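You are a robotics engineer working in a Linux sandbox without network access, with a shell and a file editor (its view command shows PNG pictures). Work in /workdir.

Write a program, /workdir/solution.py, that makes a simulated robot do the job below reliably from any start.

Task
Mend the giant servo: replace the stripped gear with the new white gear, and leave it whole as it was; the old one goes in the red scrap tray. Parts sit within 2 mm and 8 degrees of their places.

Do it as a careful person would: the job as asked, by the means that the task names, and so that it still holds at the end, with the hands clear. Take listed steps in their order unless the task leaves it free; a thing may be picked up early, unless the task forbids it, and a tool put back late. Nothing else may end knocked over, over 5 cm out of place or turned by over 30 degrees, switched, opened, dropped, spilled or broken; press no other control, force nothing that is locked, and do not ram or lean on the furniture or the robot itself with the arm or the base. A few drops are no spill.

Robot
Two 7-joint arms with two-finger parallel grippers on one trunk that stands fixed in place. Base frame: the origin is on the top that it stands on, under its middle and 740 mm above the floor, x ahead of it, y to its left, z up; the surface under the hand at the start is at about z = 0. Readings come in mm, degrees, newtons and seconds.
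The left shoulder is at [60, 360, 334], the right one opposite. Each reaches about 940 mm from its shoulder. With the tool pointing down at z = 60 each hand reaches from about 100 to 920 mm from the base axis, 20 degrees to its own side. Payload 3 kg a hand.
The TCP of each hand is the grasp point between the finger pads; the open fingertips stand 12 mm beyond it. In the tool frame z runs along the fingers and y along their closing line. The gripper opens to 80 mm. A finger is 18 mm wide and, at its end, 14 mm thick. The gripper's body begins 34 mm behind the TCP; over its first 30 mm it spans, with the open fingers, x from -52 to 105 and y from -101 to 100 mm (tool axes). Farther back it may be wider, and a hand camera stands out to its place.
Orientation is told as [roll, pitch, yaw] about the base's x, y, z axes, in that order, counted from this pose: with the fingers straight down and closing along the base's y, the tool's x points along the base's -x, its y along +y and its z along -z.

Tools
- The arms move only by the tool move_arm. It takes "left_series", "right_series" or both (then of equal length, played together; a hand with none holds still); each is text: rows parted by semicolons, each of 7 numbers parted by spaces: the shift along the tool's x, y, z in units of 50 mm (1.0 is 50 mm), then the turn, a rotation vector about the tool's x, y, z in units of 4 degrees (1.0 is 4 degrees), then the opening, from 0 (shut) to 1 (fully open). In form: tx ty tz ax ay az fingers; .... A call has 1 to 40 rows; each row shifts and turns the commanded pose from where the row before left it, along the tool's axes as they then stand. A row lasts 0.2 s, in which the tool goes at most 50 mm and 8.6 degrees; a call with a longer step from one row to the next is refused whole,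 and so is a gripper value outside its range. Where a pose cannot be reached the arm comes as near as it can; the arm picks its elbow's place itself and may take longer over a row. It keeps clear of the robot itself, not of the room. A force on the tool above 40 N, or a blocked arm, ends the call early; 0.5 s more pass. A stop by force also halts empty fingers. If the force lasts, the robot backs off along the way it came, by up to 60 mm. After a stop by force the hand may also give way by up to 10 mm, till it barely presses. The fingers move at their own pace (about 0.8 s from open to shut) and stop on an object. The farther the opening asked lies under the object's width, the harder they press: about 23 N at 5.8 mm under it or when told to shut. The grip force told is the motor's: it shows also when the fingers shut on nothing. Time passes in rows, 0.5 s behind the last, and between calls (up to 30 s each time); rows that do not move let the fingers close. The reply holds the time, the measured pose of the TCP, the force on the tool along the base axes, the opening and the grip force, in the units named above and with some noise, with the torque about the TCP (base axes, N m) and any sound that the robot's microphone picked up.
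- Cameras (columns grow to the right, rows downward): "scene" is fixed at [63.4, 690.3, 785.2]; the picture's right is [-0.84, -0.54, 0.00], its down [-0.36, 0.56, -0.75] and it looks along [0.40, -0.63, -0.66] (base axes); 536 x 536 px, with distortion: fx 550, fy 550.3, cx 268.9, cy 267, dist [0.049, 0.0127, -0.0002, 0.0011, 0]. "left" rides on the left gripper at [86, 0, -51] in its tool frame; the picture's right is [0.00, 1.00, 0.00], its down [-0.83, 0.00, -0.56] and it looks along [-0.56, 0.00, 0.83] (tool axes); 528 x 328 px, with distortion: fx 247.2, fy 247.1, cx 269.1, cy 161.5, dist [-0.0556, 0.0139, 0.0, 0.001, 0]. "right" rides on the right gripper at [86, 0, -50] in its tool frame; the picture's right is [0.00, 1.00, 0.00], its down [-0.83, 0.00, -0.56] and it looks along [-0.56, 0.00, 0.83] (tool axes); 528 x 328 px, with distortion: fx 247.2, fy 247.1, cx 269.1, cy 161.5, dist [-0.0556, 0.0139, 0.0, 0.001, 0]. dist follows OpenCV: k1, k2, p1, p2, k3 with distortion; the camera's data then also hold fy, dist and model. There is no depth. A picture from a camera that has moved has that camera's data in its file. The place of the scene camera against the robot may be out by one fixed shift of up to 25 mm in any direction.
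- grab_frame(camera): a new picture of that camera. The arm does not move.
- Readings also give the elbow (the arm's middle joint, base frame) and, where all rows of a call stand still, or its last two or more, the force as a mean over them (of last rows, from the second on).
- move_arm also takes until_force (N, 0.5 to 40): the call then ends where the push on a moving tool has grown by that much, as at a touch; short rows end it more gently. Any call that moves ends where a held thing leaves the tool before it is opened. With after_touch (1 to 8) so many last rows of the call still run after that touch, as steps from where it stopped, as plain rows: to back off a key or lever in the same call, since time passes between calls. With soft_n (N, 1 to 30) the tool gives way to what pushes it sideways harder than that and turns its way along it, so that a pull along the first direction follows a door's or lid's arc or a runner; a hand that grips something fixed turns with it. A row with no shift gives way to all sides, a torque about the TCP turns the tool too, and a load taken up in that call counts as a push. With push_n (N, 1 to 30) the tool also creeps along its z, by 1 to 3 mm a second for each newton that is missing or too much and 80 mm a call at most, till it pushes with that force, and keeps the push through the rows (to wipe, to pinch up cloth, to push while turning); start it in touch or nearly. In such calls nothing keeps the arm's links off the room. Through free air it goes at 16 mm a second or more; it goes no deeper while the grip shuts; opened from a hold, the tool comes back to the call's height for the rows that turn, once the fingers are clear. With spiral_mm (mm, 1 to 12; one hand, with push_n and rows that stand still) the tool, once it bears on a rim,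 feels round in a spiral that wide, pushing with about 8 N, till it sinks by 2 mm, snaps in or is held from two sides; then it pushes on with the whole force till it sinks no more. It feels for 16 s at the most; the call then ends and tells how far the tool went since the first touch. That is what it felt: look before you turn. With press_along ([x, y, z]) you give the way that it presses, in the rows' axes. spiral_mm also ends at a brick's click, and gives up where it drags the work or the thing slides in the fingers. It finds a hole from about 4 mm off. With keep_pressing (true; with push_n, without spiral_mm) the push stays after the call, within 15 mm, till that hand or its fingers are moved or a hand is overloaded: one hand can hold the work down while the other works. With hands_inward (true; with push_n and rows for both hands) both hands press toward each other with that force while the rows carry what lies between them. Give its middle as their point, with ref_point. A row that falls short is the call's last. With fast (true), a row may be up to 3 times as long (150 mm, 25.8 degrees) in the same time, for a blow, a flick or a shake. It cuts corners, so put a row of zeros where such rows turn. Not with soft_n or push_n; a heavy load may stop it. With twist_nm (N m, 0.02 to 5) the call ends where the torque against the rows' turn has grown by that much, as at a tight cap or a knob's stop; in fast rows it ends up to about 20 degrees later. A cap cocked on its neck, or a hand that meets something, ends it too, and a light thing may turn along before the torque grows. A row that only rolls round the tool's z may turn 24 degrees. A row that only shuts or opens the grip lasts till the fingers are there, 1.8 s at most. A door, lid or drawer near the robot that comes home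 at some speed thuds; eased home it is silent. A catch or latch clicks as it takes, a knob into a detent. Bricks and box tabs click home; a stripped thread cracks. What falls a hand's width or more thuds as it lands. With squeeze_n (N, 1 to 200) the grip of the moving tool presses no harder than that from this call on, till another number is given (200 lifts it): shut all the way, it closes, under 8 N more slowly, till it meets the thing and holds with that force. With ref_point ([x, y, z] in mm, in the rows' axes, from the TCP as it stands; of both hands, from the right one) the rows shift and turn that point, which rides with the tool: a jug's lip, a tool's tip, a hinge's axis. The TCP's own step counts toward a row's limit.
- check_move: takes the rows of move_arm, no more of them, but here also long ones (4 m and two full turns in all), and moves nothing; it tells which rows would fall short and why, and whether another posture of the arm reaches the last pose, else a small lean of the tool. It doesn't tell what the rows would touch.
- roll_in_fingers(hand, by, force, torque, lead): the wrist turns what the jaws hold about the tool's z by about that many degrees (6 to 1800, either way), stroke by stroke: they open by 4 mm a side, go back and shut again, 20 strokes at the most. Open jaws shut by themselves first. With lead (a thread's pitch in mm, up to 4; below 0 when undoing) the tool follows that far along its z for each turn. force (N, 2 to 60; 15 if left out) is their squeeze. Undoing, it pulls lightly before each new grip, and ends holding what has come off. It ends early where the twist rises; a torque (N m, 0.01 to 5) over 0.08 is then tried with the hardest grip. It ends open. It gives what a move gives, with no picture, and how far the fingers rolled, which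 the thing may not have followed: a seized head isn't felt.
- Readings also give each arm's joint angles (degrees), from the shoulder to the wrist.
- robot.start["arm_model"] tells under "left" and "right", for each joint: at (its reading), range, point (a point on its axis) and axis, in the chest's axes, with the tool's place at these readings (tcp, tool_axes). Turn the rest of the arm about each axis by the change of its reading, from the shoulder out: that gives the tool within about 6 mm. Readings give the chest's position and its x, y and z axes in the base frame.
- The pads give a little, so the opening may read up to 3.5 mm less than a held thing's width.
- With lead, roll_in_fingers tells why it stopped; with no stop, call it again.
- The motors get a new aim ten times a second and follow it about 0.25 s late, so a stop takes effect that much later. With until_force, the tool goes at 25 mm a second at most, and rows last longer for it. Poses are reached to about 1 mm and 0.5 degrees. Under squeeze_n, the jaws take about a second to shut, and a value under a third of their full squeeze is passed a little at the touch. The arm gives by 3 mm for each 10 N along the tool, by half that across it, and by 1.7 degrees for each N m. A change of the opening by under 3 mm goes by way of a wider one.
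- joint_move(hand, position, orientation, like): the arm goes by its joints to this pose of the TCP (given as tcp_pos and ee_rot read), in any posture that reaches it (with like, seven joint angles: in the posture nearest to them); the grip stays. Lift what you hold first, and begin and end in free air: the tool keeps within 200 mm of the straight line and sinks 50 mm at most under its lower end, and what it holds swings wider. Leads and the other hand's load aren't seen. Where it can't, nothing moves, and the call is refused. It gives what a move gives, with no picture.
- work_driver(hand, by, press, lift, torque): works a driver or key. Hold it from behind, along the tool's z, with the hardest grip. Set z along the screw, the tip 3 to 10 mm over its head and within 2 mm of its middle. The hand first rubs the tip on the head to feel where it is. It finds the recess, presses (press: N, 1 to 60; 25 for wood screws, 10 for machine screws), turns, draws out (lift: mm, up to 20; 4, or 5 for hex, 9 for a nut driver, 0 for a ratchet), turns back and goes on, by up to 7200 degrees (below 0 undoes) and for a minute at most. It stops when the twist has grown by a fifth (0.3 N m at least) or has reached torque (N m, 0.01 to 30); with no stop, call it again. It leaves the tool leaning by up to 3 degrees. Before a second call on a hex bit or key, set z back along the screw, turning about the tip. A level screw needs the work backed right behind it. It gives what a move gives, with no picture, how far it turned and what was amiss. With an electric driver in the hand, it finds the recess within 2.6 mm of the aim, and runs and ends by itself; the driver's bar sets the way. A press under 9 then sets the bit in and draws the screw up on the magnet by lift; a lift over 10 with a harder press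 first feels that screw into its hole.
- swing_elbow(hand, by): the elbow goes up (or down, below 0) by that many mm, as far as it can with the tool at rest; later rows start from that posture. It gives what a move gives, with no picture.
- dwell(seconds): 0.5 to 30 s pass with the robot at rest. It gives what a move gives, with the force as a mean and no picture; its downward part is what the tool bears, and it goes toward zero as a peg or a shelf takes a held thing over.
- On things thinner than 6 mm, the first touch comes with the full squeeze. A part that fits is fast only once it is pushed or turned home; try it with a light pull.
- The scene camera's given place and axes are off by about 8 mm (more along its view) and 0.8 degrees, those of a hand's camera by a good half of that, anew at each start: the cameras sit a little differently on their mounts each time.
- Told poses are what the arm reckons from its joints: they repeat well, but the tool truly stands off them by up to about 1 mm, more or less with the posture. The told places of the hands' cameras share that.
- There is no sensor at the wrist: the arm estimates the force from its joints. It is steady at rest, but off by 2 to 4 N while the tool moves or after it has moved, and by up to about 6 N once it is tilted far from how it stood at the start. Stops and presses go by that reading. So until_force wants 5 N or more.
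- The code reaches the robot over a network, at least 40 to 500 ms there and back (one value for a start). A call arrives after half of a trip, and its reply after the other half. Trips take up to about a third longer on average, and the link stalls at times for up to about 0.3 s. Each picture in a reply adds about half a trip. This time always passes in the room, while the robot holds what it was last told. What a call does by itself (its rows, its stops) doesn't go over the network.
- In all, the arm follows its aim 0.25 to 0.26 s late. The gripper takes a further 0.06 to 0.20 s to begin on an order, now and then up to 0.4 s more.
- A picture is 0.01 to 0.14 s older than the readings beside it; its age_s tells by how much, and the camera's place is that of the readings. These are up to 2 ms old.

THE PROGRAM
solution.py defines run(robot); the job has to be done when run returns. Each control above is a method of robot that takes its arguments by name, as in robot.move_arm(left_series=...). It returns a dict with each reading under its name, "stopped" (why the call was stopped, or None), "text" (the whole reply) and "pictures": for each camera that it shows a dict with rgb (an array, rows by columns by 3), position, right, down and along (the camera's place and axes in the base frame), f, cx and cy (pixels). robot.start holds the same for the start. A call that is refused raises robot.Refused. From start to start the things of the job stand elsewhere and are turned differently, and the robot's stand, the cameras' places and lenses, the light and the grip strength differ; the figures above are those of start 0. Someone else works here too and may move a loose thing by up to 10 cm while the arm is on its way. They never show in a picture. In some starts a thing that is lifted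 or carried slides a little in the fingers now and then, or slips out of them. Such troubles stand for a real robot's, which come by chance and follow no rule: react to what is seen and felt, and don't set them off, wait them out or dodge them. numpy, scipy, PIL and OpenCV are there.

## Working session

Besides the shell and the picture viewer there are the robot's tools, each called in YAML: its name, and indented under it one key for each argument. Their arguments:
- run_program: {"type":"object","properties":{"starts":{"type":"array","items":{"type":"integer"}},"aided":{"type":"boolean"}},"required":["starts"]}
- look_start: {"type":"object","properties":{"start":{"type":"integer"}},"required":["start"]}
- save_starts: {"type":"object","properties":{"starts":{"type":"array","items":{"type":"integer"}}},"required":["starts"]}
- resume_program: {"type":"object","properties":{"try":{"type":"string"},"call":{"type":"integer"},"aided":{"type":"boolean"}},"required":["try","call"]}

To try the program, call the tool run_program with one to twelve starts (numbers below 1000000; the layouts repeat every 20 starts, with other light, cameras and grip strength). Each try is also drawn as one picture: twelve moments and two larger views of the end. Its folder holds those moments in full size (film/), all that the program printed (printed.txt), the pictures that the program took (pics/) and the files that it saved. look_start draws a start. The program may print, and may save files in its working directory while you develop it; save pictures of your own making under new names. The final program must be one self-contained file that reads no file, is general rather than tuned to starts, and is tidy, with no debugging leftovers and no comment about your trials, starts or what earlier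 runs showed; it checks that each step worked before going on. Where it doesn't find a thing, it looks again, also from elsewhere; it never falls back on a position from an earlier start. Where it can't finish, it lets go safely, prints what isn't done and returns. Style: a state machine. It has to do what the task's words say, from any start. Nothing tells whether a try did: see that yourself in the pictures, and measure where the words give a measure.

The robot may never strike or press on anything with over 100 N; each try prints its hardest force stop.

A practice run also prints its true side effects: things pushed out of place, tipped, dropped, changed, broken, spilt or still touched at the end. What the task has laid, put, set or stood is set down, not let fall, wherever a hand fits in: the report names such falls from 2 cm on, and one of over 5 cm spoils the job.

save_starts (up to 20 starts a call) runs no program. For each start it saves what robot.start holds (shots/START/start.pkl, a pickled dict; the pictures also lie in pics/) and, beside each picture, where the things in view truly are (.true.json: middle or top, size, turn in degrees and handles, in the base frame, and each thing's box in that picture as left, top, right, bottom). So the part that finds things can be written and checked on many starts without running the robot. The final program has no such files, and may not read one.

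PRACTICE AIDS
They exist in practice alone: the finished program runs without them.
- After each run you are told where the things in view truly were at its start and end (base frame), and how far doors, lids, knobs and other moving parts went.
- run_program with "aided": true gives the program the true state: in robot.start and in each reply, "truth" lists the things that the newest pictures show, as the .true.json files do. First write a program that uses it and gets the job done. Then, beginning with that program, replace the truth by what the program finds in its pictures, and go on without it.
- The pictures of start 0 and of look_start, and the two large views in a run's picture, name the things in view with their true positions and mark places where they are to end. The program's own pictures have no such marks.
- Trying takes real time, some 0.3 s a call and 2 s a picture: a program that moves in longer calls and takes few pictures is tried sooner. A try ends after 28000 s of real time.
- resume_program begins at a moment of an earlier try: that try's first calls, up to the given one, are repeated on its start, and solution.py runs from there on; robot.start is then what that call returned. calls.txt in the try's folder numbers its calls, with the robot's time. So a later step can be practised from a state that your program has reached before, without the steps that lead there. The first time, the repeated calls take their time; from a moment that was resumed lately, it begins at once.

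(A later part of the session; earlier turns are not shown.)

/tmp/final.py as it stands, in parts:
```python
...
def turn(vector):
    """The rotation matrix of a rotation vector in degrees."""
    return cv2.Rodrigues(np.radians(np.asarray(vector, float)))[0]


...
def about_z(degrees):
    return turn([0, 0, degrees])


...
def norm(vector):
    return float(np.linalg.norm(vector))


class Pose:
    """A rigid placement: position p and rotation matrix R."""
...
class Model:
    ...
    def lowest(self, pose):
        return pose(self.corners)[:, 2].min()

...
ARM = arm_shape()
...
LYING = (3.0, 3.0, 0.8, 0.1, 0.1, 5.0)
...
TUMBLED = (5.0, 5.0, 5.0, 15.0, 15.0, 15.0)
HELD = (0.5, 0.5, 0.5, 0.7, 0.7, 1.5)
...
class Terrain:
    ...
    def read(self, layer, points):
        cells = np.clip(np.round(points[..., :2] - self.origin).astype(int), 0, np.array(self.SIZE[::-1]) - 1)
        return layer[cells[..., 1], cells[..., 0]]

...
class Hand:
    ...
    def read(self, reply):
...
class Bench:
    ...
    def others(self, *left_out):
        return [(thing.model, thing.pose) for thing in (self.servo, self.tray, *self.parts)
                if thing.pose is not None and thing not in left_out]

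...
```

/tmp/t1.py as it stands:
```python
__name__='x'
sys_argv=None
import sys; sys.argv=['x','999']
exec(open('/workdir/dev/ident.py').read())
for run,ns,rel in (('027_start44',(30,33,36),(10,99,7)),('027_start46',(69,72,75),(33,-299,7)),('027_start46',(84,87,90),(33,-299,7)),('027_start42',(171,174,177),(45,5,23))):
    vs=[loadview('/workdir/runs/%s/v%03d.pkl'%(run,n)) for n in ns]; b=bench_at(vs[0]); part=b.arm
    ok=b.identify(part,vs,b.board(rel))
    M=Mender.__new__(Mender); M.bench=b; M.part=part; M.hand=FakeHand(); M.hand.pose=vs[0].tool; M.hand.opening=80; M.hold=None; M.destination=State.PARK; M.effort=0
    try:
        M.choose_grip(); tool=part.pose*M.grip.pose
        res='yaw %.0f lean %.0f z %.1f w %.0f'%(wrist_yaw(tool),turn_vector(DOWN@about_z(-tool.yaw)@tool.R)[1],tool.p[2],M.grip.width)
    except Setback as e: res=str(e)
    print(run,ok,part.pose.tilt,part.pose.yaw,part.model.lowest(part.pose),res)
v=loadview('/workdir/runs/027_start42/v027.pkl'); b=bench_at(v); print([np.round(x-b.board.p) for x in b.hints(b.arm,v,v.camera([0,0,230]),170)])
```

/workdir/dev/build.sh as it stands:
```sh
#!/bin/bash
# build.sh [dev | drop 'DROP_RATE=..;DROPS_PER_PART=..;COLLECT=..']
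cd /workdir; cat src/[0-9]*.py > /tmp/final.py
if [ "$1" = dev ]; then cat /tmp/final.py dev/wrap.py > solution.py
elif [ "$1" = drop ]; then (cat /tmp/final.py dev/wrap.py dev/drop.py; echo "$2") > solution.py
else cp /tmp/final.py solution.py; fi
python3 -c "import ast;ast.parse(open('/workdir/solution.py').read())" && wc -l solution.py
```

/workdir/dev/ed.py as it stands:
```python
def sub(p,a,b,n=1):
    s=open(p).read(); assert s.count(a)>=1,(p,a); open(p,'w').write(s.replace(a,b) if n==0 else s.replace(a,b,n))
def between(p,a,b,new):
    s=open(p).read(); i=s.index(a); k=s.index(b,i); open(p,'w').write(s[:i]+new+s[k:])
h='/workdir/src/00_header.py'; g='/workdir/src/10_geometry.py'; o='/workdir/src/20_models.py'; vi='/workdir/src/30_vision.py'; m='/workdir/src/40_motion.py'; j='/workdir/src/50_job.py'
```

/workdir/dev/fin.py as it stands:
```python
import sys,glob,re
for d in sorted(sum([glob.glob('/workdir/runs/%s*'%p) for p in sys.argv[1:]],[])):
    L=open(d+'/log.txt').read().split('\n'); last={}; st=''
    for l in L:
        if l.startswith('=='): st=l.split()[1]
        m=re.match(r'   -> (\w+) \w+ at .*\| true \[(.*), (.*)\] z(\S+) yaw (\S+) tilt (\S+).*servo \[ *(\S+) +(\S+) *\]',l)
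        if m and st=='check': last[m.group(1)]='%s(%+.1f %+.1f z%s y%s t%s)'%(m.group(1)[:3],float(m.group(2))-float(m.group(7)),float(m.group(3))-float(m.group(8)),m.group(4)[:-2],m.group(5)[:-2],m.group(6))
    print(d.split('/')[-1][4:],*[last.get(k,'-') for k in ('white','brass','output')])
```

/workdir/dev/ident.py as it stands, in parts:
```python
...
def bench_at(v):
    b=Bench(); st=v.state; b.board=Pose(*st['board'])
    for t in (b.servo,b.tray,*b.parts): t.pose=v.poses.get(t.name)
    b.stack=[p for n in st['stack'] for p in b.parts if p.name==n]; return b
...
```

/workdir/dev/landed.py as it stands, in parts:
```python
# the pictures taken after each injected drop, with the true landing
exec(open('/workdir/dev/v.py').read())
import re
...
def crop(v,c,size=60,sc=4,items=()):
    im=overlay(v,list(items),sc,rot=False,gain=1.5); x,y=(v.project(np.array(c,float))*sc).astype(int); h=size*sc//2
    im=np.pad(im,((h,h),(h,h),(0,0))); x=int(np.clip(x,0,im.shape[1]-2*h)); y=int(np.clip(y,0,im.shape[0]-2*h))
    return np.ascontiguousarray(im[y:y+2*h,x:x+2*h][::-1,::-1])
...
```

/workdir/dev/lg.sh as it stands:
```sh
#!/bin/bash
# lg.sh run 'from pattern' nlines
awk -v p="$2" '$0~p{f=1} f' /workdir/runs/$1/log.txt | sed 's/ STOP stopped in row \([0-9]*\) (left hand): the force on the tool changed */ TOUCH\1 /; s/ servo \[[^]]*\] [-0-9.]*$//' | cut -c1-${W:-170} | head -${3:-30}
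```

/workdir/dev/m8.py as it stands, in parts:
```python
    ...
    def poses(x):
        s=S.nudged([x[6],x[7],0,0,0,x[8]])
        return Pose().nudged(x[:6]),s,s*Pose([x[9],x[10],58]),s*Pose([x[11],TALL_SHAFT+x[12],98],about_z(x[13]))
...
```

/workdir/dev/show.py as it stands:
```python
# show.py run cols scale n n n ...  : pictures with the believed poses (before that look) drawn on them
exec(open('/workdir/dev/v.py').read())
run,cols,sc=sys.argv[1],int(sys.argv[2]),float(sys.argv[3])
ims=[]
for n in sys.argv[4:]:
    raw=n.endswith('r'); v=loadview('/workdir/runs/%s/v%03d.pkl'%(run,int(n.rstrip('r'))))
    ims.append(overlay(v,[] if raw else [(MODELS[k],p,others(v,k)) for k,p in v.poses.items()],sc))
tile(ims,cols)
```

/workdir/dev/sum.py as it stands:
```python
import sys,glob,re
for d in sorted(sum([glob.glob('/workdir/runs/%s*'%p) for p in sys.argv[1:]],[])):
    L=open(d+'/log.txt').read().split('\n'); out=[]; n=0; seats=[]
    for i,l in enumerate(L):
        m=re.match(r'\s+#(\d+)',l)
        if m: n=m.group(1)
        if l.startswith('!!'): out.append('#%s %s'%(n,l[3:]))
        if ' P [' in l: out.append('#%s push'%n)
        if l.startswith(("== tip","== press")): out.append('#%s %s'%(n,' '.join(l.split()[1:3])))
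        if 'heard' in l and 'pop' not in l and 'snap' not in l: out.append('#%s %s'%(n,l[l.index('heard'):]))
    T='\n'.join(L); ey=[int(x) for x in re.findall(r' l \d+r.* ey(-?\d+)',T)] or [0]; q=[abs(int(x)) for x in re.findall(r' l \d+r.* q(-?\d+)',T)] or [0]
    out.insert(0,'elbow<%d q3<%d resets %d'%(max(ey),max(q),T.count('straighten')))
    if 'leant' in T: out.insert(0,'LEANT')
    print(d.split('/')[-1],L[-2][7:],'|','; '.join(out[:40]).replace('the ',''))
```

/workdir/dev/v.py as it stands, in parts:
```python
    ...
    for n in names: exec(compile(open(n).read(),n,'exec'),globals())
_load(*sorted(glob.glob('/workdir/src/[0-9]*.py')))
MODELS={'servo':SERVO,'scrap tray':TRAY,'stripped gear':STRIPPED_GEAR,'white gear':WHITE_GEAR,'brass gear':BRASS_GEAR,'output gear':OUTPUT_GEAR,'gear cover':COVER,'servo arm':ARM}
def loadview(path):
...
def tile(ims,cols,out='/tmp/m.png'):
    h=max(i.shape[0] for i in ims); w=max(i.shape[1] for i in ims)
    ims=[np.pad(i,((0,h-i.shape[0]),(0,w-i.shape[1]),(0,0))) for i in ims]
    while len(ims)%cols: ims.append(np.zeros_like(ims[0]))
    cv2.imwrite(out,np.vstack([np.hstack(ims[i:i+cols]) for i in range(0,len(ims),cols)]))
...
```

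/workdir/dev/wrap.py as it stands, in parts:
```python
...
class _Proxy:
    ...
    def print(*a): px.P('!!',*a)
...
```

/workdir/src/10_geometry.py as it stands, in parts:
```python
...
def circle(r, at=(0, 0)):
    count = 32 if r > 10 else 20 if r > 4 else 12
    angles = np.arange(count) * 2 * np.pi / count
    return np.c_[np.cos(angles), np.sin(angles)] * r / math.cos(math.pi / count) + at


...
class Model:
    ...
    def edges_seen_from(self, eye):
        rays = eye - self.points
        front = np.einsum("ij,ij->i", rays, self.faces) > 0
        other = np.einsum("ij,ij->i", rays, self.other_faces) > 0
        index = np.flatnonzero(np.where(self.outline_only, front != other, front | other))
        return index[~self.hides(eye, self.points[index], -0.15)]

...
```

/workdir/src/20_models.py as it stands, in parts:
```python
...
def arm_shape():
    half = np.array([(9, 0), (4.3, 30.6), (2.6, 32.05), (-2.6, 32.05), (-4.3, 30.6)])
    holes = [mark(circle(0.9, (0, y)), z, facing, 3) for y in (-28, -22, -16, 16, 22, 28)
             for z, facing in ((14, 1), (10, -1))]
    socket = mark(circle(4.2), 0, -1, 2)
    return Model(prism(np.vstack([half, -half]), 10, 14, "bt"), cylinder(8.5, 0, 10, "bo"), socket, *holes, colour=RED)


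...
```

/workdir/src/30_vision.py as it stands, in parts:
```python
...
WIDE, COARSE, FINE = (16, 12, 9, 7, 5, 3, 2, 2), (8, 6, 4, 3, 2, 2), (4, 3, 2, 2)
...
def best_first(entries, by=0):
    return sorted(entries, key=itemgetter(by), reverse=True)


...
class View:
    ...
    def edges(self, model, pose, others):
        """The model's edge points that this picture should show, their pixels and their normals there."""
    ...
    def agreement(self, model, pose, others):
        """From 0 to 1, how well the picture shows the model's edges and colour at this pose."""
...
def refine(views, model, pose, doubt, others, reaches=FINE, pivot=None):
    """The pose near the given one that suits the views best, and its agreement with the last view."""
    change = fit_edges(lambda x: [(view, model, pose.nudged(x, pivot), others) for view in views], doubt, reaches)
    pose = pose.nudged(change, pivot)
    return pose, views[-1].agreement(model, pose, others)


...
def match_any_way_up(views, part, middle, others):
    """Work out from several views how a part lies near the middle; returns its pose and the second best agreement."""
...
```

View /tmp/m.png

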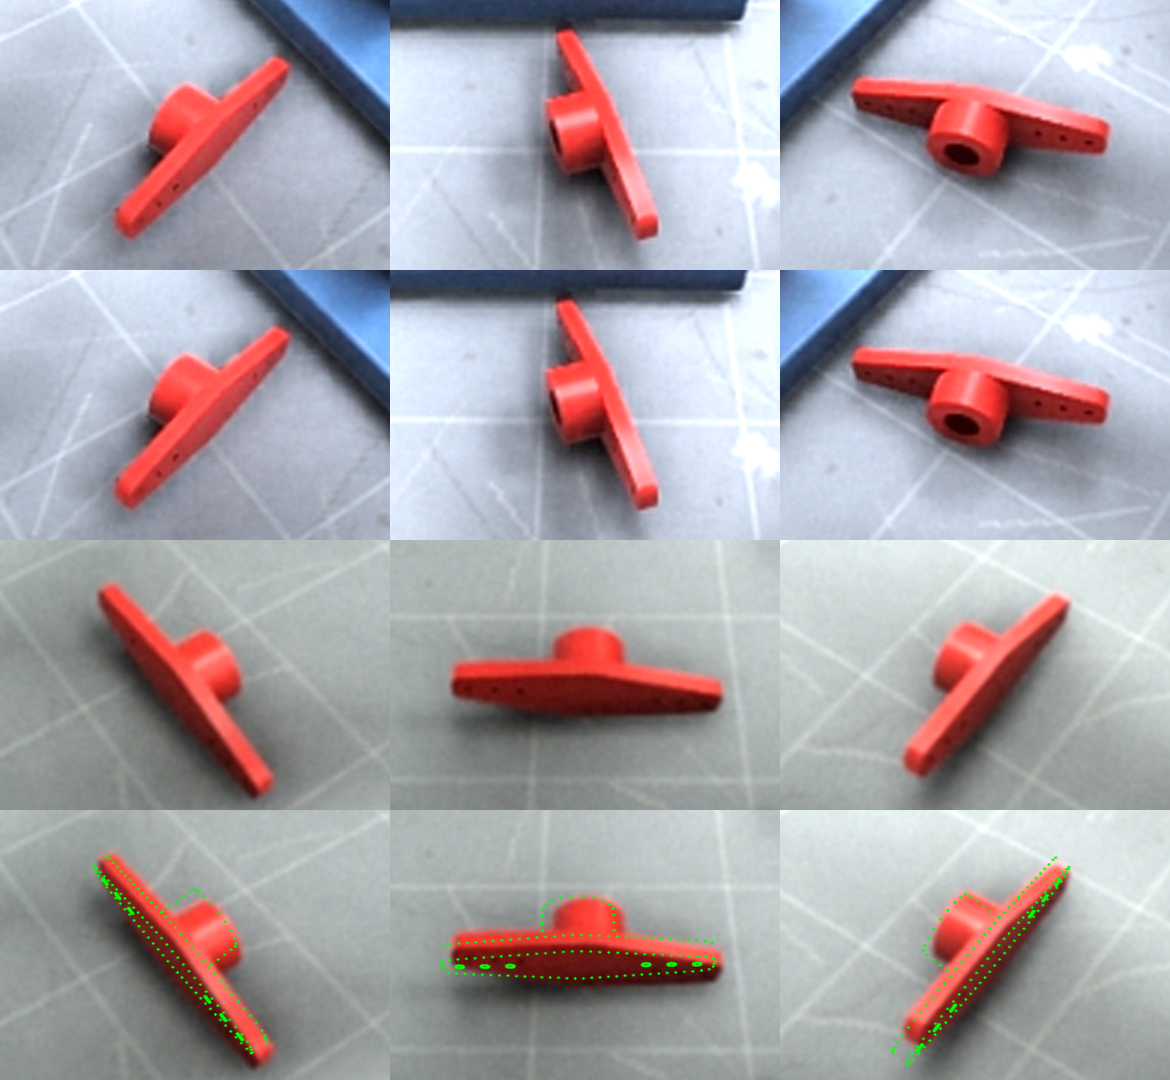

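```bash
cd /workdir && cat > /tmp/t3.py <<'E'
__name__='x'
import sys; sys.argv=['x','999']
exec(open('/workdir/dev/ident.py').read())
ims=[]
for run,ns,c in (('028_start44',(30,33,36),(347,141,21)),('028_start46',(95,98,101),(344,-134,21))):
    vs=[loadview('/workdir/runs/%s/v%03d.pkl'%(run,n)) for n in ns]; b=bench_at(vs[0]); part=b.arm; res=[]
    for yaw in ((18,198) if '44' in run else (92,272)):
      for sl in (-9,0,9):
        R=about_z(yaw)@turn([0,90,0])@about_z(sl); p=Pose(np.array(c)-R@ARM.centre,R)
        q,_=refine(vs,ARM,p,TUMBLED,[],COARSE,p(ARM.centre)); ag=[v.agreement(ARM,q,[]) for v in vs]; res.append((sum(ag),q))
        print(yaw,sl,np.round(ag,2),[len(v.edges(ARM,q,[])[0]) for v in vs],round(q.tilt),round(ARM.lowest(q),1),np.round(q(ARM.centre)))
    q=best_first(res)[0][1]
    ims+=[crop(v,c,130,3,[(ARM,q,[])])[60:-60] for v in vs]
    pose,a=match_any_way_up(vs,part,np.array(c,float),b.others(part)); print('match',a,pose.tilt,ARM.lowest(pose),[v.agreement(ARM,pose,[]) for v in vs])
tile(ims,3)
E
python3 /tmp/t3.py
```

```text
18 -9 [0.43 0.48 0.46] [218, 209, 191] 101 10.3 [345. 138.  20.]
18 0 [0.46 0.3  0.43] [217, 87, 194] 100 9.4 [345. 138.  19.]
18 9 [0.45 0.18 0.42] [217, 189, 194] 101 9.4 [345. 138.  20.]
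198 -9 [0.47 0.88 0.48] [191, 175, 218] 78 11.1 [346. 140.  22.]
198 0 [0.47 0.79 0.52] [192, 185, 215] 79 12.3 [347. 140.  22.]
198 9 [0.47 0.78 0.53] [192, 184, 215] 79 12.4 [347. 140.  22.]
match 0.5397584870319199 80.52070485716345 12.472028863285042 [0.4682810856320127, 0.7665729816110041, 0.5397584870319199]
92 -9 [0.48 0.38 0.52] [194, 188, 192] 88 11.8 [ 343. -134.   22.]
92 0 [0.53 0.39 0.46] [193, 188, 193] 89 12.6 [ 344. -134.   22.]
92 9 [0.52 0.39 0.46] [192, 188, 193] 88 13.0 [ 343. -134.   22.]
272 -9 [0.45 0.32 0.39] [215, 218, 218] 102 10.5 [ 343. -131.   21.]
272 0 [0.72 0.47 0.52] [179, 219, 214] 68 6.9 [ 343. -132.   17.]
272 9 [0.66 0.48 0.62] [181, 215, 178] 68 14.4 [ 343. -129.   25.]
match 0.582519994059804 66.64660088466617 16.771574332338325 [0.582519994059804, 0.4726269589054202, 0.7544897403129529]
```

View /tmp/m.png

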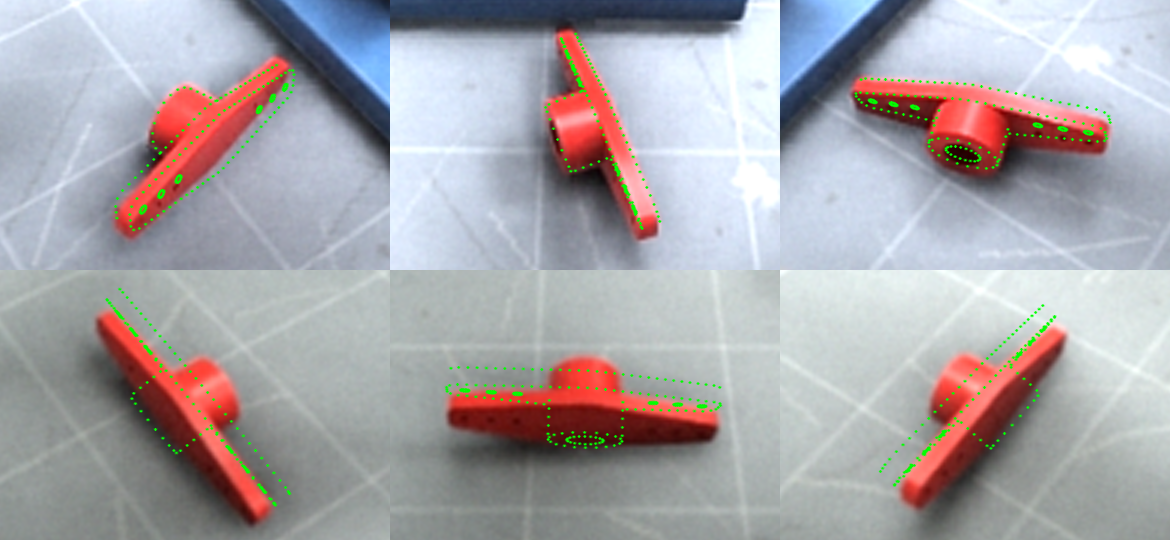

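```bash
cd /workdir && cat > /tmp/t4.py <<'E'
__name__='x'
import sys; sys.argv=['x','999']
exec(open('/workdir/dev/ident.py').read())
ims=[]
for run,ns,c,yaw in (('028_start44',(30,33,36),(346.6,141,20.9),198),('028_start46',(95,98,101),(344,-134,20.9),92)):
    vs=[loadview('/workdir/runs/%s/v%03d.pkl'%(run,n)) for n in ns]; res=[]
    for sl in (-8.7,8.7):
        R=about_z(yaw)@turn([0,90,0])@about_z(sl); p=Pose(np.array(c)-R@ARM.centre,R)
        q,_=refine(vs,ARM,p,(0.7,0.7,0.01,0.01,0.01,1),[],FINE,p(ARM.centre)); ag=[v.agreement(ARM,q,[]) for v in vs]; res.append((sum(ag),q)); print(sl,np.round(ag,2),q(ARM.centre))
    q=best_first(res)[0][1]
    ims+=[crop(v,c,110,4,[(ARM,q,[])])[50:-50] for v in vs]
tile(ims,3)
E
python3 /tmp/t4.py
```

```text
-8.7 [0.49 0.62 0.6 ] [346.77 140.31  20.9 ]
8.7 [0.45 0.59 0.48] [347.12 140.44  20.9 ]
-8.7 [0.47 0.48 0.46] [ 343.63 -134.08   20.9 ]
8.7 [0.51 0.37 0.44] [ 343.57 -133.95   20.9 ]
```

View /tmp/m.png

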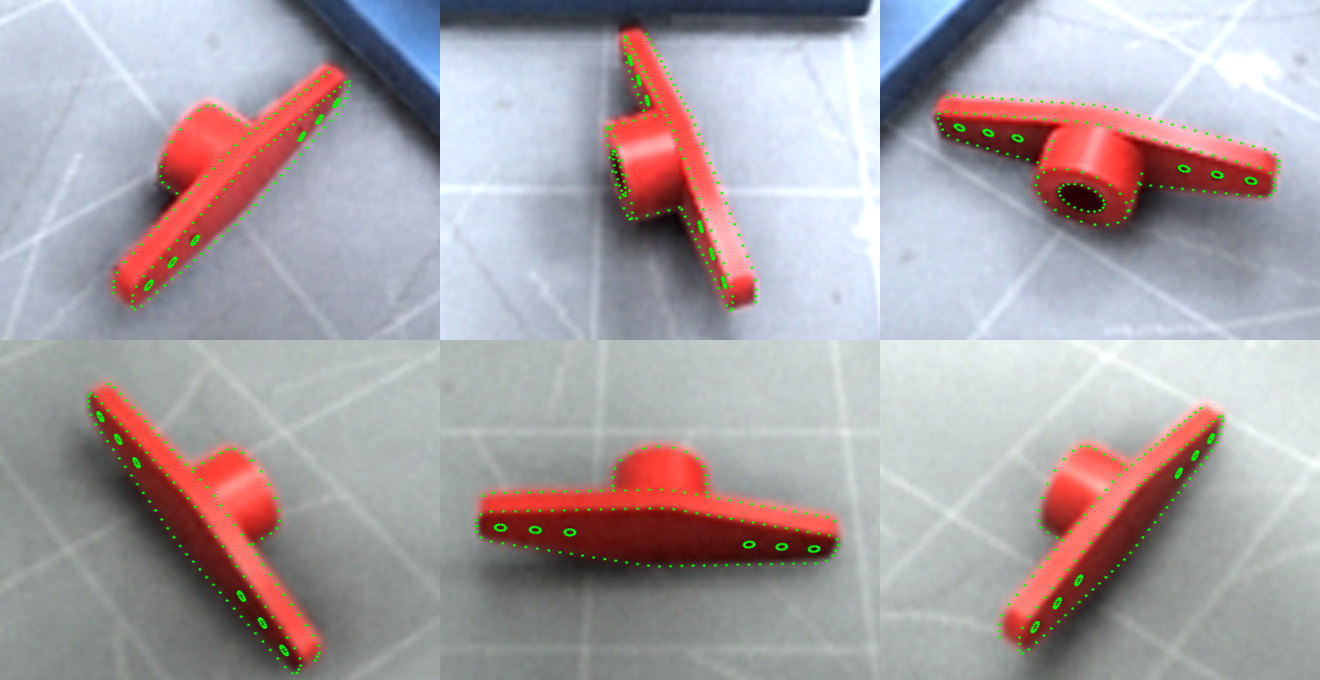

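```bash
cd /workdir && python3 - <<'E'
exec(open('/workdir/dev/ed.py').read())
sub(g,'''        front = np.einsum("ij,ij->i", rays, self.faces) > 0
        other = np.einsum("ij,ij->i", rays, self.other_faces) > 0
''','''        grazing = 0.35 * np.linalg.norm(rays, axis=1) * np.all(self.faces == self.other_faces, axis=1)  # for marks
        front = np.einsum("ij,ij->i", rays, self.faces) > grazing
        other = np.einsum("ij,ij->i", rays, self.other_faces) > grazing
''')
sub(g,'count = 32 if r > 10 else 20 if r > 4 else 12','count = 32 if r > 10 else 20 if r > 4 else 12 if r > 1 else 4')
sub(o,'z, facing, 3) for y','z, facing, 8) for y')
E
python3 /tmp/t3.py; python3 /tmp/t1.py
cat > /tmp/t5.py <<'E'
# nominal arm sightings: agreement old/new
exec(open('/workdir/dev/v.py').read())
import re
for d in sorted(glob.glob('/workdir/runs/023*'))[:8]:
    out=[]
    for f in sorted(glob.glob(d+'/v*.pkl')):
        v=loadview(f)
        if v.state['part']=='servo arm' and 'servo arm' in v.poses:
            p=v.poses['servo arm']; q,a=refine([v],ARM,p,HELD if v.hold else LYING,others(v,'servo arm')); out.append('%.2f%s'%(a,'h' if v.hold else ''))
    print(d[-11:],*out)
E
python3 /tmp/t5.py; sed 's#/workdir/src/\[0-9\]#/workdir/keep/src_027/[0-9]#' dev/v.py > /tmp/v_old.py; sed 's#/workdir/dev/v.py#/tmp/v_old.py#' /tmp/t5.py > /tmp/t6.py; python3 /tmp/t6.py
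```

```text
18 -9 [0.37 0.39 0.47] [169, 121, 119] 104 9.6 [345. 138.  20.]
18 0 [0.38 0.39 0.46] [169, 122, 119] 105 9.7 [345. 138.  20.]
18 9 [0.35 0.35 0.38] [168, 113, 122] 103 8.0 [346. 138.  18.]
198 -9 [0.86 0.76 0.77] [121, 124, 170] 90 12.4 [347. 140.  21.]
198 0 [0.82 0.67 0.61] [120, 124, 170] 89 13.0 [347. 140.  22.]
198 9 [0.79 0.62 0.58] [121, 124, 171] 89 12.9 [347. 140.  22.]
match 0.7674584115027022 90.30535666494153 12.395064199604874 [0.8639547971473651, 0.7627174564190622, 0.7674584115027022]
92 -9 [0.6  0.43 0.69] [132, 143, 122] 90 6.8 [ 343. -133.   22.]
92 0 [0.8  0.46 0.59] [121, 140, 134] 90 12.4 [ 344. -134.   21.]
92 9 [0.8  0.46 0.56] [121, 140, 136] 90 12.6 [ 344. -134.   22.]
272 -9 [0.45 0.36 0.35] [124, 167, 126] 85 15.3 [ 343. -127.   24.]
272 0 [0.45 0.35 0.36] [124, 167, 126] 85 14.8 [ 344. -128.   24.]
272 9 [0.44 0.41 0.4 ] [115, 123, 112] 68 9.4 [ 344. -131.   20.]
match 0.8635111915248039 90.76712428963471 12.460390039204075 [0.8794102258629556, 0.6648969069892281, 0.8635111915248039]
027_start44 True 179.65919103195165 1.213565612796432 12.004454821407428 yaw -119 lean -35 z 32.6 w 17
027_start46 True 178.06318276507295 -87.08151913477296 12.074612387152003 yaw -87 lean 38 z 32.6 w 17
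027_start46 True 178.03299713901907 92.98880418498482 12.090062185312975 yaw -87 lean 38 z 32.6 w 17
027_start42 False 90.38452545658178 -179.4596937447233 26.729575517927117 there is no room to grip the servo arm
[array([44.,  5., 24.])]
023_start21 0.78 0.79h 0.79h 0.82 0.91 0.83 0.81h 0.77h 0.78
023_start27 0.73 0.73h 0.77h 0.79 0.90 0.85 0.80h 0.74h 0.75
023_start32 0.83 0.85h 0.87h 0.87 0.94 0.89 0.85 0.82h 0.84h 0.84
023_start33 0.75 0.80h 0.84h 0.88 0.92 0.85 0.81h 0.82h 0.80
023_start34 0.82 0.84h 0.85h 0.86 0.94 0.89 0.87h 0.86h 0.85
023_start35 0.72 0.72h 0.77h 0.81 0.88 0.81 0.79h 0.23h 0.75
023_start36 0.84 0.86h 0.84h 0.90 0.94 0.90 0.83h 0.87h 0.87
023_start38 0.87 0.86h 0.88h 0.87 0.93 0.86 0.86h 0.86h 0.86
023_start21 0.79 0.79h 0.79h 0.82 0.91 0.82 0.81h 0.77h 0.80
023_start27 0.76 0.74h 0.77h 0.78 0.90 0.84 0.78h 0.75h 0.76
023_start32 0.86 0.85h 0.87h 0.88 0.94 0.91 0.87 0.85h 0.85h 0.87
023_start33 0.78 0.81h 0.85h 0.86 0.93 0.85 0.81h 0.82h 0.81
023_start34 0.85 0.84h 0.85h 0.88 0.94 0.90 0.87h 0.86h 0.87
023_start35 0.74 0.73h 0.77h 0.80 0.88 0.81 0.79h 0.21h 0.76
023_start36 0.87 0.88h 0.87h 0.90 0.94 0.91 0.86h 0.88h 0.89
023_start38 0.87 0.87h 0.89h 0.89 0.93 0.88 0.87h 0.86h 0.88
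```

```bash
cd /workdir && W=150 dev/lg.sh 028_start46 'LANDED' 140 | grep -v "ag:\|picture\|check" | awk '/== grasp/{f=1} /== search/{f=0} f' | head -36
```

```text
== grasp servo arm t62 cpu9
   #43 t64.6 l 6r U [408.5, -12.1, 33.5] [-0.2, 9.9, 138.4] F [0.8, -2.6, -2.6] op 31.2 gf 0.1 ey254 q18  
   #44 t66.1 l 3r   [408.4, -12.1, 33.6] [-0.2, 9.9, 138.4] F [0.8, -2.6, -2.0] op 17.0 gf 23.6 ey254 q18  
   -> servo arm at [409.2 -13.1  12.5] yaw 138.3 tilt 179.0 | true [410.0, -14.0] z12.0 yaw -42.0 tilt 180 hold [-0.05  0.    7.05]
== lift servo arm t66 cpu9
   #45 t67.5 l 4r   [408.6, -12.8, 54.3] [-0.2, 9.9, 138.4] F [3.6, -1.3, -2.3] op 17.0 gf 23.6 ey267 q22  
   -> servo arm at [409.3 -13.7  33.1] yaw 138.1 tilt 179.2 | true [410.0, -14.0] z33.0 yaw -42.0 tilt 180 hold [-0.19  0.21  7.19]
== tip servo arm t68 cpu9
   #48 t73.3 l 20r   [386.2, 204.1, 64.2] [-0.2, -34.8, -90.2] F [0.7, -2.5, -2.3] op 16.9 gf 22.7 ey365 q45  
   #50 t76.9 l 15r U [386.7, 204.4, 34.7] [-0.2, -34.7, -90.2] F [-0.5, -1.8, -1.0] op 16.9 gf 22.6 ey383 q43 TOUCH13 
   #51 t78.3 l 3r   [386.7, 204.4, 34.7] [-0.2, -34.8, -90.2] F [0.5, -2.3, -2.9] op 31.9 gf 0.0 ey383 q43  
   -> servo arm at [386.2 195.2  12.2] yaw -91.1 tilt 136.0 | true [387.0, 188.0] z12.0 yaw 90.0 tilt 180 hold 
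== grasp servo arm t107 cpu16
   #72 t109.5 l 7r U [386.2, 191.7, 34.1] [0.2, -35.1, -90.6] F [3.6, -1.2, -1.3] op 31.1 gf 0.1 ey316 q12  
   #73 t111.1 l 3r   [386.2, 191.7, 34.2] [0.3, -35.1, -90.7] F [3.5, -1.5, -0.5] op 16.9 gf 23.0 ey316 q12  
   -> servo arm at [386.3 188.5  13.1] yaw 89.3 tilt 178.2 | true [386.0, 188.0] z12.0 yaw 90.0 tilt 180 hold [1.5  0.   7.31]
== lift servo arm t111 cpu16
   #74 t112.4 l 3r   [386.2, 191.8, 51.2] [0.2, -35.1, -90.6] F [1.2, -4.1, -3.5] op 16.9 gf 23.0 ey319 q12  
!! the servo arm has shifted in the fingers
   -> servo arm at [386.2 189.6  29.4] yaw 89.4 tilt 177.4 | true [386.0, 188.0] z29.0 yaw 90.0 tilt 180 hold [ 2.18 -0.03  7.52]
== tip servo arm t112 cpu17
   #77 t117.7 l 16r   [345.9, -145.9, 57.9] [-0.2, 38.2, -90.0] F [-0.3, -1.3, -1.9] op 16.9 gf 22.9 ey108 q13  
   #79 t121.6 l 15r U [346.2, -147.1, 29.1] [-0.3, 38.1, -90.1] F [1.1, -2.4, 0.5] op 16.9 gf 23.2 ey102 q13 TOUCH15 
   #80 t123.0 l 3r   [345.5, -146.0, 29.0] [-0.3, 38.1, -90.1] F [1.5, -2.8, 0.5] op 31.9 gf 0.2 ey103 q13  
   -> servo arm at [ 346.  -134.1   12.4] yaw 90.7 tilt 104.1 | true [344.0, -135.0] z7.0 yaw 91.0 tilt 93 hold 
== grasp servo arm t164 cpu32
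   #108 t166.6 l 10r U [345.8, -132.3, 32.8] [0.1, 30.0, -87.9] F [-0.8, -4.2, -0.5] op 76.8 gf 0.0 ey130 q15  
   #109 t168.4 l 3r   [347.0, -134.1, 36.6] [-0.4, 29.7, -87.9] F [3.0, -3.8, 8.4] op 41.0 gf 23.4 ey131 q16  
   -> servo arm at [ 345.8 -124.5   15. ] yaw -87.9 tilt 68.8 | true [335.0, -131.0] z7.0 yaw 83.0 tilt 92 hold 
!! GRASP: the fingers missed the servo arm
== recover servo arm t168 cpu32
   #110 t170.4 l 3r   [346.8, -134.2, 36.9] [-0.5, 29.8, -87.9] F [1.2, -2.9, 0.9] op 76.8 gf 0.0 ey131 q16  
   -> servo arm at [ 345.8 -124.5   15. ] yaw -87.9 tilt 68.8 | true [335.0, -131.0] z7.0 yaw 84.0 tilt 90 hold 
```

```bash
cd /workdir && dev/build.sh drop 'DROP_RATE=0.45;LIFT_RATE=0.12;DROPS=3;WEIGHT={"servo arm":0} if _seed>=50 else {}'
```

```text
1624 solution.py
```

run_program:
  starts: [46,51,53,54]
  aided: true

```text
start 46: the program ran to its end; ended at 131 s after 78 calls; force stops 0; side effects: none; picture: runs/029_start46/film.png
truly, at the start (base frame, mm): white gear middle [237.0, -120.0, 27.0], turned -90.0 degrees; gear cover middle [307.0, 40.0, 89.0], turned -90.0 degrees; red servo arm middle [307.0, 56.0, 117.0], turned -90.0 degrees; red scrap tray top [222.0, -211.0, 16.0], turned 62.0 degrees; servo leaflet middle [600.0, 37.0, 133.0], turned -90.0 degrees; clamped giant servo middle [307.0, 40.0, 66.0], turned -90.0 degrees
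truly, at the end (base frame, mm): white gear middle [237.0, -120.0, 27.0], turned -90.0 degrees; gear cover middle [307.0, 40.0, 89.0], turned -90.0 degrees; red servo arm middle [350.0, -55.0, 19.0], turned -173.0 degrees; red scrap tray top [222.0, -211.0, 16.0], turned 62.0 degrees; clamped giant servo middle [307.0, 40.0, 66.0], turned -90.0 degrees; servo project board middle [307.0, 40.0, 14.0], turned -90.0 degrees; servo leaflet middle [600.0, 37.0, 133.0], turned -90.0 degrees; red scrap tray middle [222.0, -211.0, 23.0], turned 62.0 degrees; white signal plug middle [337.0, -742.0, 5.0], turned -90.0 degrees

start 51: the program ran to its end; ended at 455 s after 323 calls; force stops 0; side effects: none; picture: runs/029_start51/film.png
truly, at the start (base frame, mm): white gear middle [287.0, -120.0, 27.0], turned -90.0 degrees; gear cover middle [357.0, 40.0, 89.0], turned -90.0 degrees; red servo arm middle [357.0, 56.0, 117.0], turned -90.0 degrees; red scrap tray top [405.0, -80.0, 16.0], turned 8.0 degrees; servo leaflet middle [646.0, 17.0, 133.0], turned -92.0 degrees; red scrap tray middle [405.0, -80.0, 23.0], turned 8.0 degrees; clamped giant servo middle [357.0, 40.0, 66.0], turned -90.0 degrees; servo project board middle [357.0, 40.0, 14.0], turned -90.0 degrees
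truly, at the end (base frame, mm): gear cover middle [357.0, 40.0, 89.0], turned -90.0 degrees; red servo arm middle [357.0, 56.0, 117.0], turned -90.0 degrees; stripped gear middle [405.0, -80.0, 23.0], turned -110.0 degrees; red scrap tray top [405.0, -80.0, 16.0], turned 8.0 degrees; clamped giant servo middle [357.0, 40.0, 66.0], turned -90.0 degrees; servo project board middle [357.0, 40.0, 14.0], turned -90.0 degrees; red scrap tray middle [405.0, -80.0, 23.0], turned 8.0 degrees; servo leaflet middle [646.0, 17.0, 133.0], turned -92.0 degrees; white signal plug middle [387.0, -742.0, 5.0], turned -90.0 degrees

start 53: the program ran to its end; ended at 363 s after 239 calls; force stops 0; side effects: none; picture: runs/029_start53/film.png
truly, at the start (base frame, mm): white gear middle [287.0, -20.0, 27.0], turned -90.0 degrees; gear cover middle [357.0, 140.0, 89.0], turned -90.0 degrees; red servo arm middle [357.0, 156.0, 117.0], turned -90.0 degrees; red scrap tray top [387.0, -140.0, 16.0], turned -90.0 degrees; servo leaflet middle [642.0, 168.0, 133.0], turned -89.0 degrees; red scrap tray middle [387.0, -140.0, 23.0], turned -90.0 degrees; clamped giant servo middle [357.0, 140.0, 66.0], turned -90.0 degrees; servo project board middle [357.0, 140.0, 14.0], turned -90.0 degrees
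truly, at the end (base frame, mm): gear cover middle [356.0, 141.0, 89.0], turned -89.0 degrees; red servo arm middle [356.0, 157.0, 117.0], turned -89.0 degrees; stripped gear middle [387.0, -141.0, 23.0], turned -90.0 degrees; red scrap tray top [387.0, -140.0, 16.0], turned -90.0 degrees; clamped giant servo middle [356.0, 141.0, 66.0], turned -90.0 degrees; servo project board middle [357.0, 140.0, 14.0], turned -90.0 degrees; servo leaflet middle [642.0, 168.0, 133.0], turned -89.0 degrees; red scrap tray middle [387.0, -140.0, 23.0], turned -90.0 degrees; white signal plug middle [387.0, -642.0, 5.0], turned -90.0 degrees

start 54: the program ran to its end; ended at 441 s after 245 calls; force stops 0; side effects: none; picture: runs/029_start54/film.png
truly, at the start (base frame, mm): white gear middle [287.0, 30.0, 27.0], turned -90.0 degrees; gear cover middle [357.0, 190.0, 89.0], turned -90.0 degrees; red servo arm middle [357.0, 206.0, 117.0], turned -90.0 degrees; red scrap tray top [293.0, -64.0, 16.0], turned -137.0 degrees; red scrap tray middle [293.0, -64.0, 23.0], turned -137.0 degrees; servo leaflet middle [650.0, 188.0, 133.0], turned -89.0 degrees; clamped giant servo middle [357.0, 190.0, 66.0], turned -90.0 degrees; servo project board middle [357.0, 190.0, 14.0], turned -90.0 degrees
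truly, at the end (base frame, mm): gear cover middle [356.0, 191.0, 89.0], turned -89.0 degrees; red servo arm middle [356.0, 206.0, 117.0], turned -90.0 degrees; stripped gear middle [294.0, -64.0, 23.0], turned -91.0 degrees; red scrap tray top [293.0, -64.0, 16.0], turned -137.0 degrees; clamped giant servo middle [356.0, 191.0, 66.0], turned -90.0 degrees; servo project board middle [357.0, 190.0, 14.0], turned -90.0 degrees; servo leaflet middle [650.0, 188.0, 133.0], turned -89.0 degrees; red scrap tray middle [293.0, -64.0, 23.0], turned -137.0 degrees; white signal plug middle [387.0, -592.0, 5.0], turned -90.0 degrees
```

```bash
cd /workdir && python3 dev/sum.py 029; python3 dev/fin.py 029; cp -r src keep/src_029
```

```text
029_start46 t130 | elbow<422 q3<42 resets 1; #22 DROP servo arm row 2 carry; #23 PARK: servo arm has left fingers; #36 LANDED [ 44 -95   7] tilt 0 seen 0; #36 APPROACH: there is no room to grip servo arm; #49 LIES [ 44 -95   7] tilt 0 seen 0; #51 APPROACH: there is no room to grip servo arm; #64 LIES [ 44 -95   7] tilt 0 seen 0; #64 APPROACH: there is no room to grip servo arm; #77 LIES [ 44 -95   7] tilt 0 seen 0; #77 APPROACH: there is no room to grip servo arm; #78 not done: stripped gear is not in scrap tray; #78 not done: white gear is not in its place; #78 not done: servo arm is not in its place
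029_start51 t455 | elbow<430 q3<49 resets 1; #11 CALIBRATE: pictures of servo do not agree; #47 DROP gear cover row 3 carry; #48 PARK: gear cover has left fingers; #64 LANDED [  63 -211   37] tilt 90 seen 90; #74 tip gear; #91 LIES [  -2 -264   19] tilt 0 seen 0; #131 heard: thud']; #131 DROP brass gear row 3 carry; #132 PARK: brass gear has left fingers; #145 LANDED [-55 -55  22] tilt 0 seen 0; #195 DROP white gear row 3 carry; #196 SEAT: white gear has left fingers; #220 LANDED [-33 -74  13] tilt 29 seen 28; #230 white gear has shifted in fingers; #236 white gear stops 38.9 mm above its seat; #323 servo is mended
029_start53 t363 | elbow<426 q3<40 resets 1; #47 DROP output gear row 2 lift; #48 LIFT: output gear has left fingers; #61 LANDED [ 0 16 94] tilt 0 seen 0; #124 DROP white gear row 2 carry; #125 SEAT: white gear has left fingers; #138 LANDED [ -53 -124    7] tilt 0 seen 0; #239 servo is mended
029_start54 t441 | elbow<432 q3<50 resets 0; #33 DROP gear cover row 7 lift; #34 LIFT: gear cover has left fingers; #47 LANDED [ 0  0 78] tilt 0 seen 0; #70 DROP output gear row 3 lift; #71 LIFT: output gear has left fingers; #93 LANDED [ 0 15 94] tilt 0 seen 0; #245 servo is mended
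start46 - - -
start51 whi(-0.6 +16.3 z80 y10 t0) bra(-0.7 -5.5 z85 y250 t0) out(-0.6 +15.5 z93 y1 t0)
start53 whi(+1.1 +15.7 z80 y-9 t0) bra(+0.1 -5.4 z85 y0 t0) out(+0.8 +15.4 z93 y252 t0)
start54 whi(-0.2 +14.8 z80 y1 t0) bra(-0.2 -6.3 z85 y0 t0) out(-0.3 +14.8 z93 y3 t0)
```

```bash
cd /workdir && W=230 dev/lg.sh 029_start51 '== find_servo' 44 | grep -v "^   #.* [lr] " | cut -c1-230; grep -l "do not agree\|not the shut" runs/*/log.txt; python3 dev/show.py 029_start51 2 1.2 005r 007r 009r 011r
```

```text
== find_servo  t0 cpu0
   #5 picture
      ag: shut_ 0.76, shut_ 0.46, shut_ 0.76, shut_ 0.76, shut_ 0.41, shut_ 0.76
== calibrate  t9 cpu1
   #7 picture
      ag: shut_ 0.77, shut_ 0.79, arm 0.91, arm 0.91, arm 0.40, arm 0.39, arm 0.91, arm 0.91, arm 0.25, arm 0.26, arm 0.25
   #9 picture
   #11 picture
      ag: shut_ 0.76, shut_ 0.79, shut_ 0.26, shut_ 0.43, arm 0.70, arm 0.90, arm 0.23, arm 0.47
   mount [-0.39 -5.61 -2.13] [ 0.09  0.28 -0.11] servo at [351.8  36.2  12. ] yaw -0.2 tilt 0.0 | true [357.0, 40.0] z12.0 yaw 0.0 tilt 0
!! CALIBRATE: the pictures of the servo do not agree
== recover  t18 cpu2
== find_servo  t18 cpu2
   #16 picture
      ag: shut_ 0.77, shut_ 0.48, shut_ 0.77, shut_ 0.77, shut_ 0.37, shut_ 0.75
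== calibrate  t25 cpu2
   #18 picture
      ag: shut_ 0.78, shut_ 0.80, arm 0.91, arm 0.40, arm 0.40, arm 0.28, arm 0.23, arm 0.26
   #20 picture
   #22 picture
      ag: shut_ 0.78, shut_ 0.80, shut_ 0.80, shut_ 0.81, arm 0.69, arm 0.90, arm 0.90, arm 0.91
   mount [ 5.05 -8.11 -4.26] [ 0.1   0.25 -0.23] servo at [357.3  39.6  12. ] yaw -0.2 tilt 0.0 | true [357.0, 40.0] z12.0 yaw 0.0 tilt 0
== survey  t34 cpu3
   #24 picture
      ag: tray 0.73, tray 0.75, tray 0.73, tray 0.73, tray 0.50, tray 0.74, tray 0.75, white 0.77, white 0.00, white 0.35, white 0.00, white 0.39, white 0.05, white 0.77
    scrap tray at [405.5 -80.1  11.8] yaw -82.2 tilt 0.0 | true [405.0, -80.0] z12.0 yaw 98.0 tilt 0 white gear at [ 284.4 -127.4   12. ] yaw -0.1 tilt 0.0 | true [287.0, -120.0] z20.0 yaw 0.0 tilt 0
== choose_step  t37 cpu4
== approach servo arm t37 cpu4
runs/029_start51/log.txt
```

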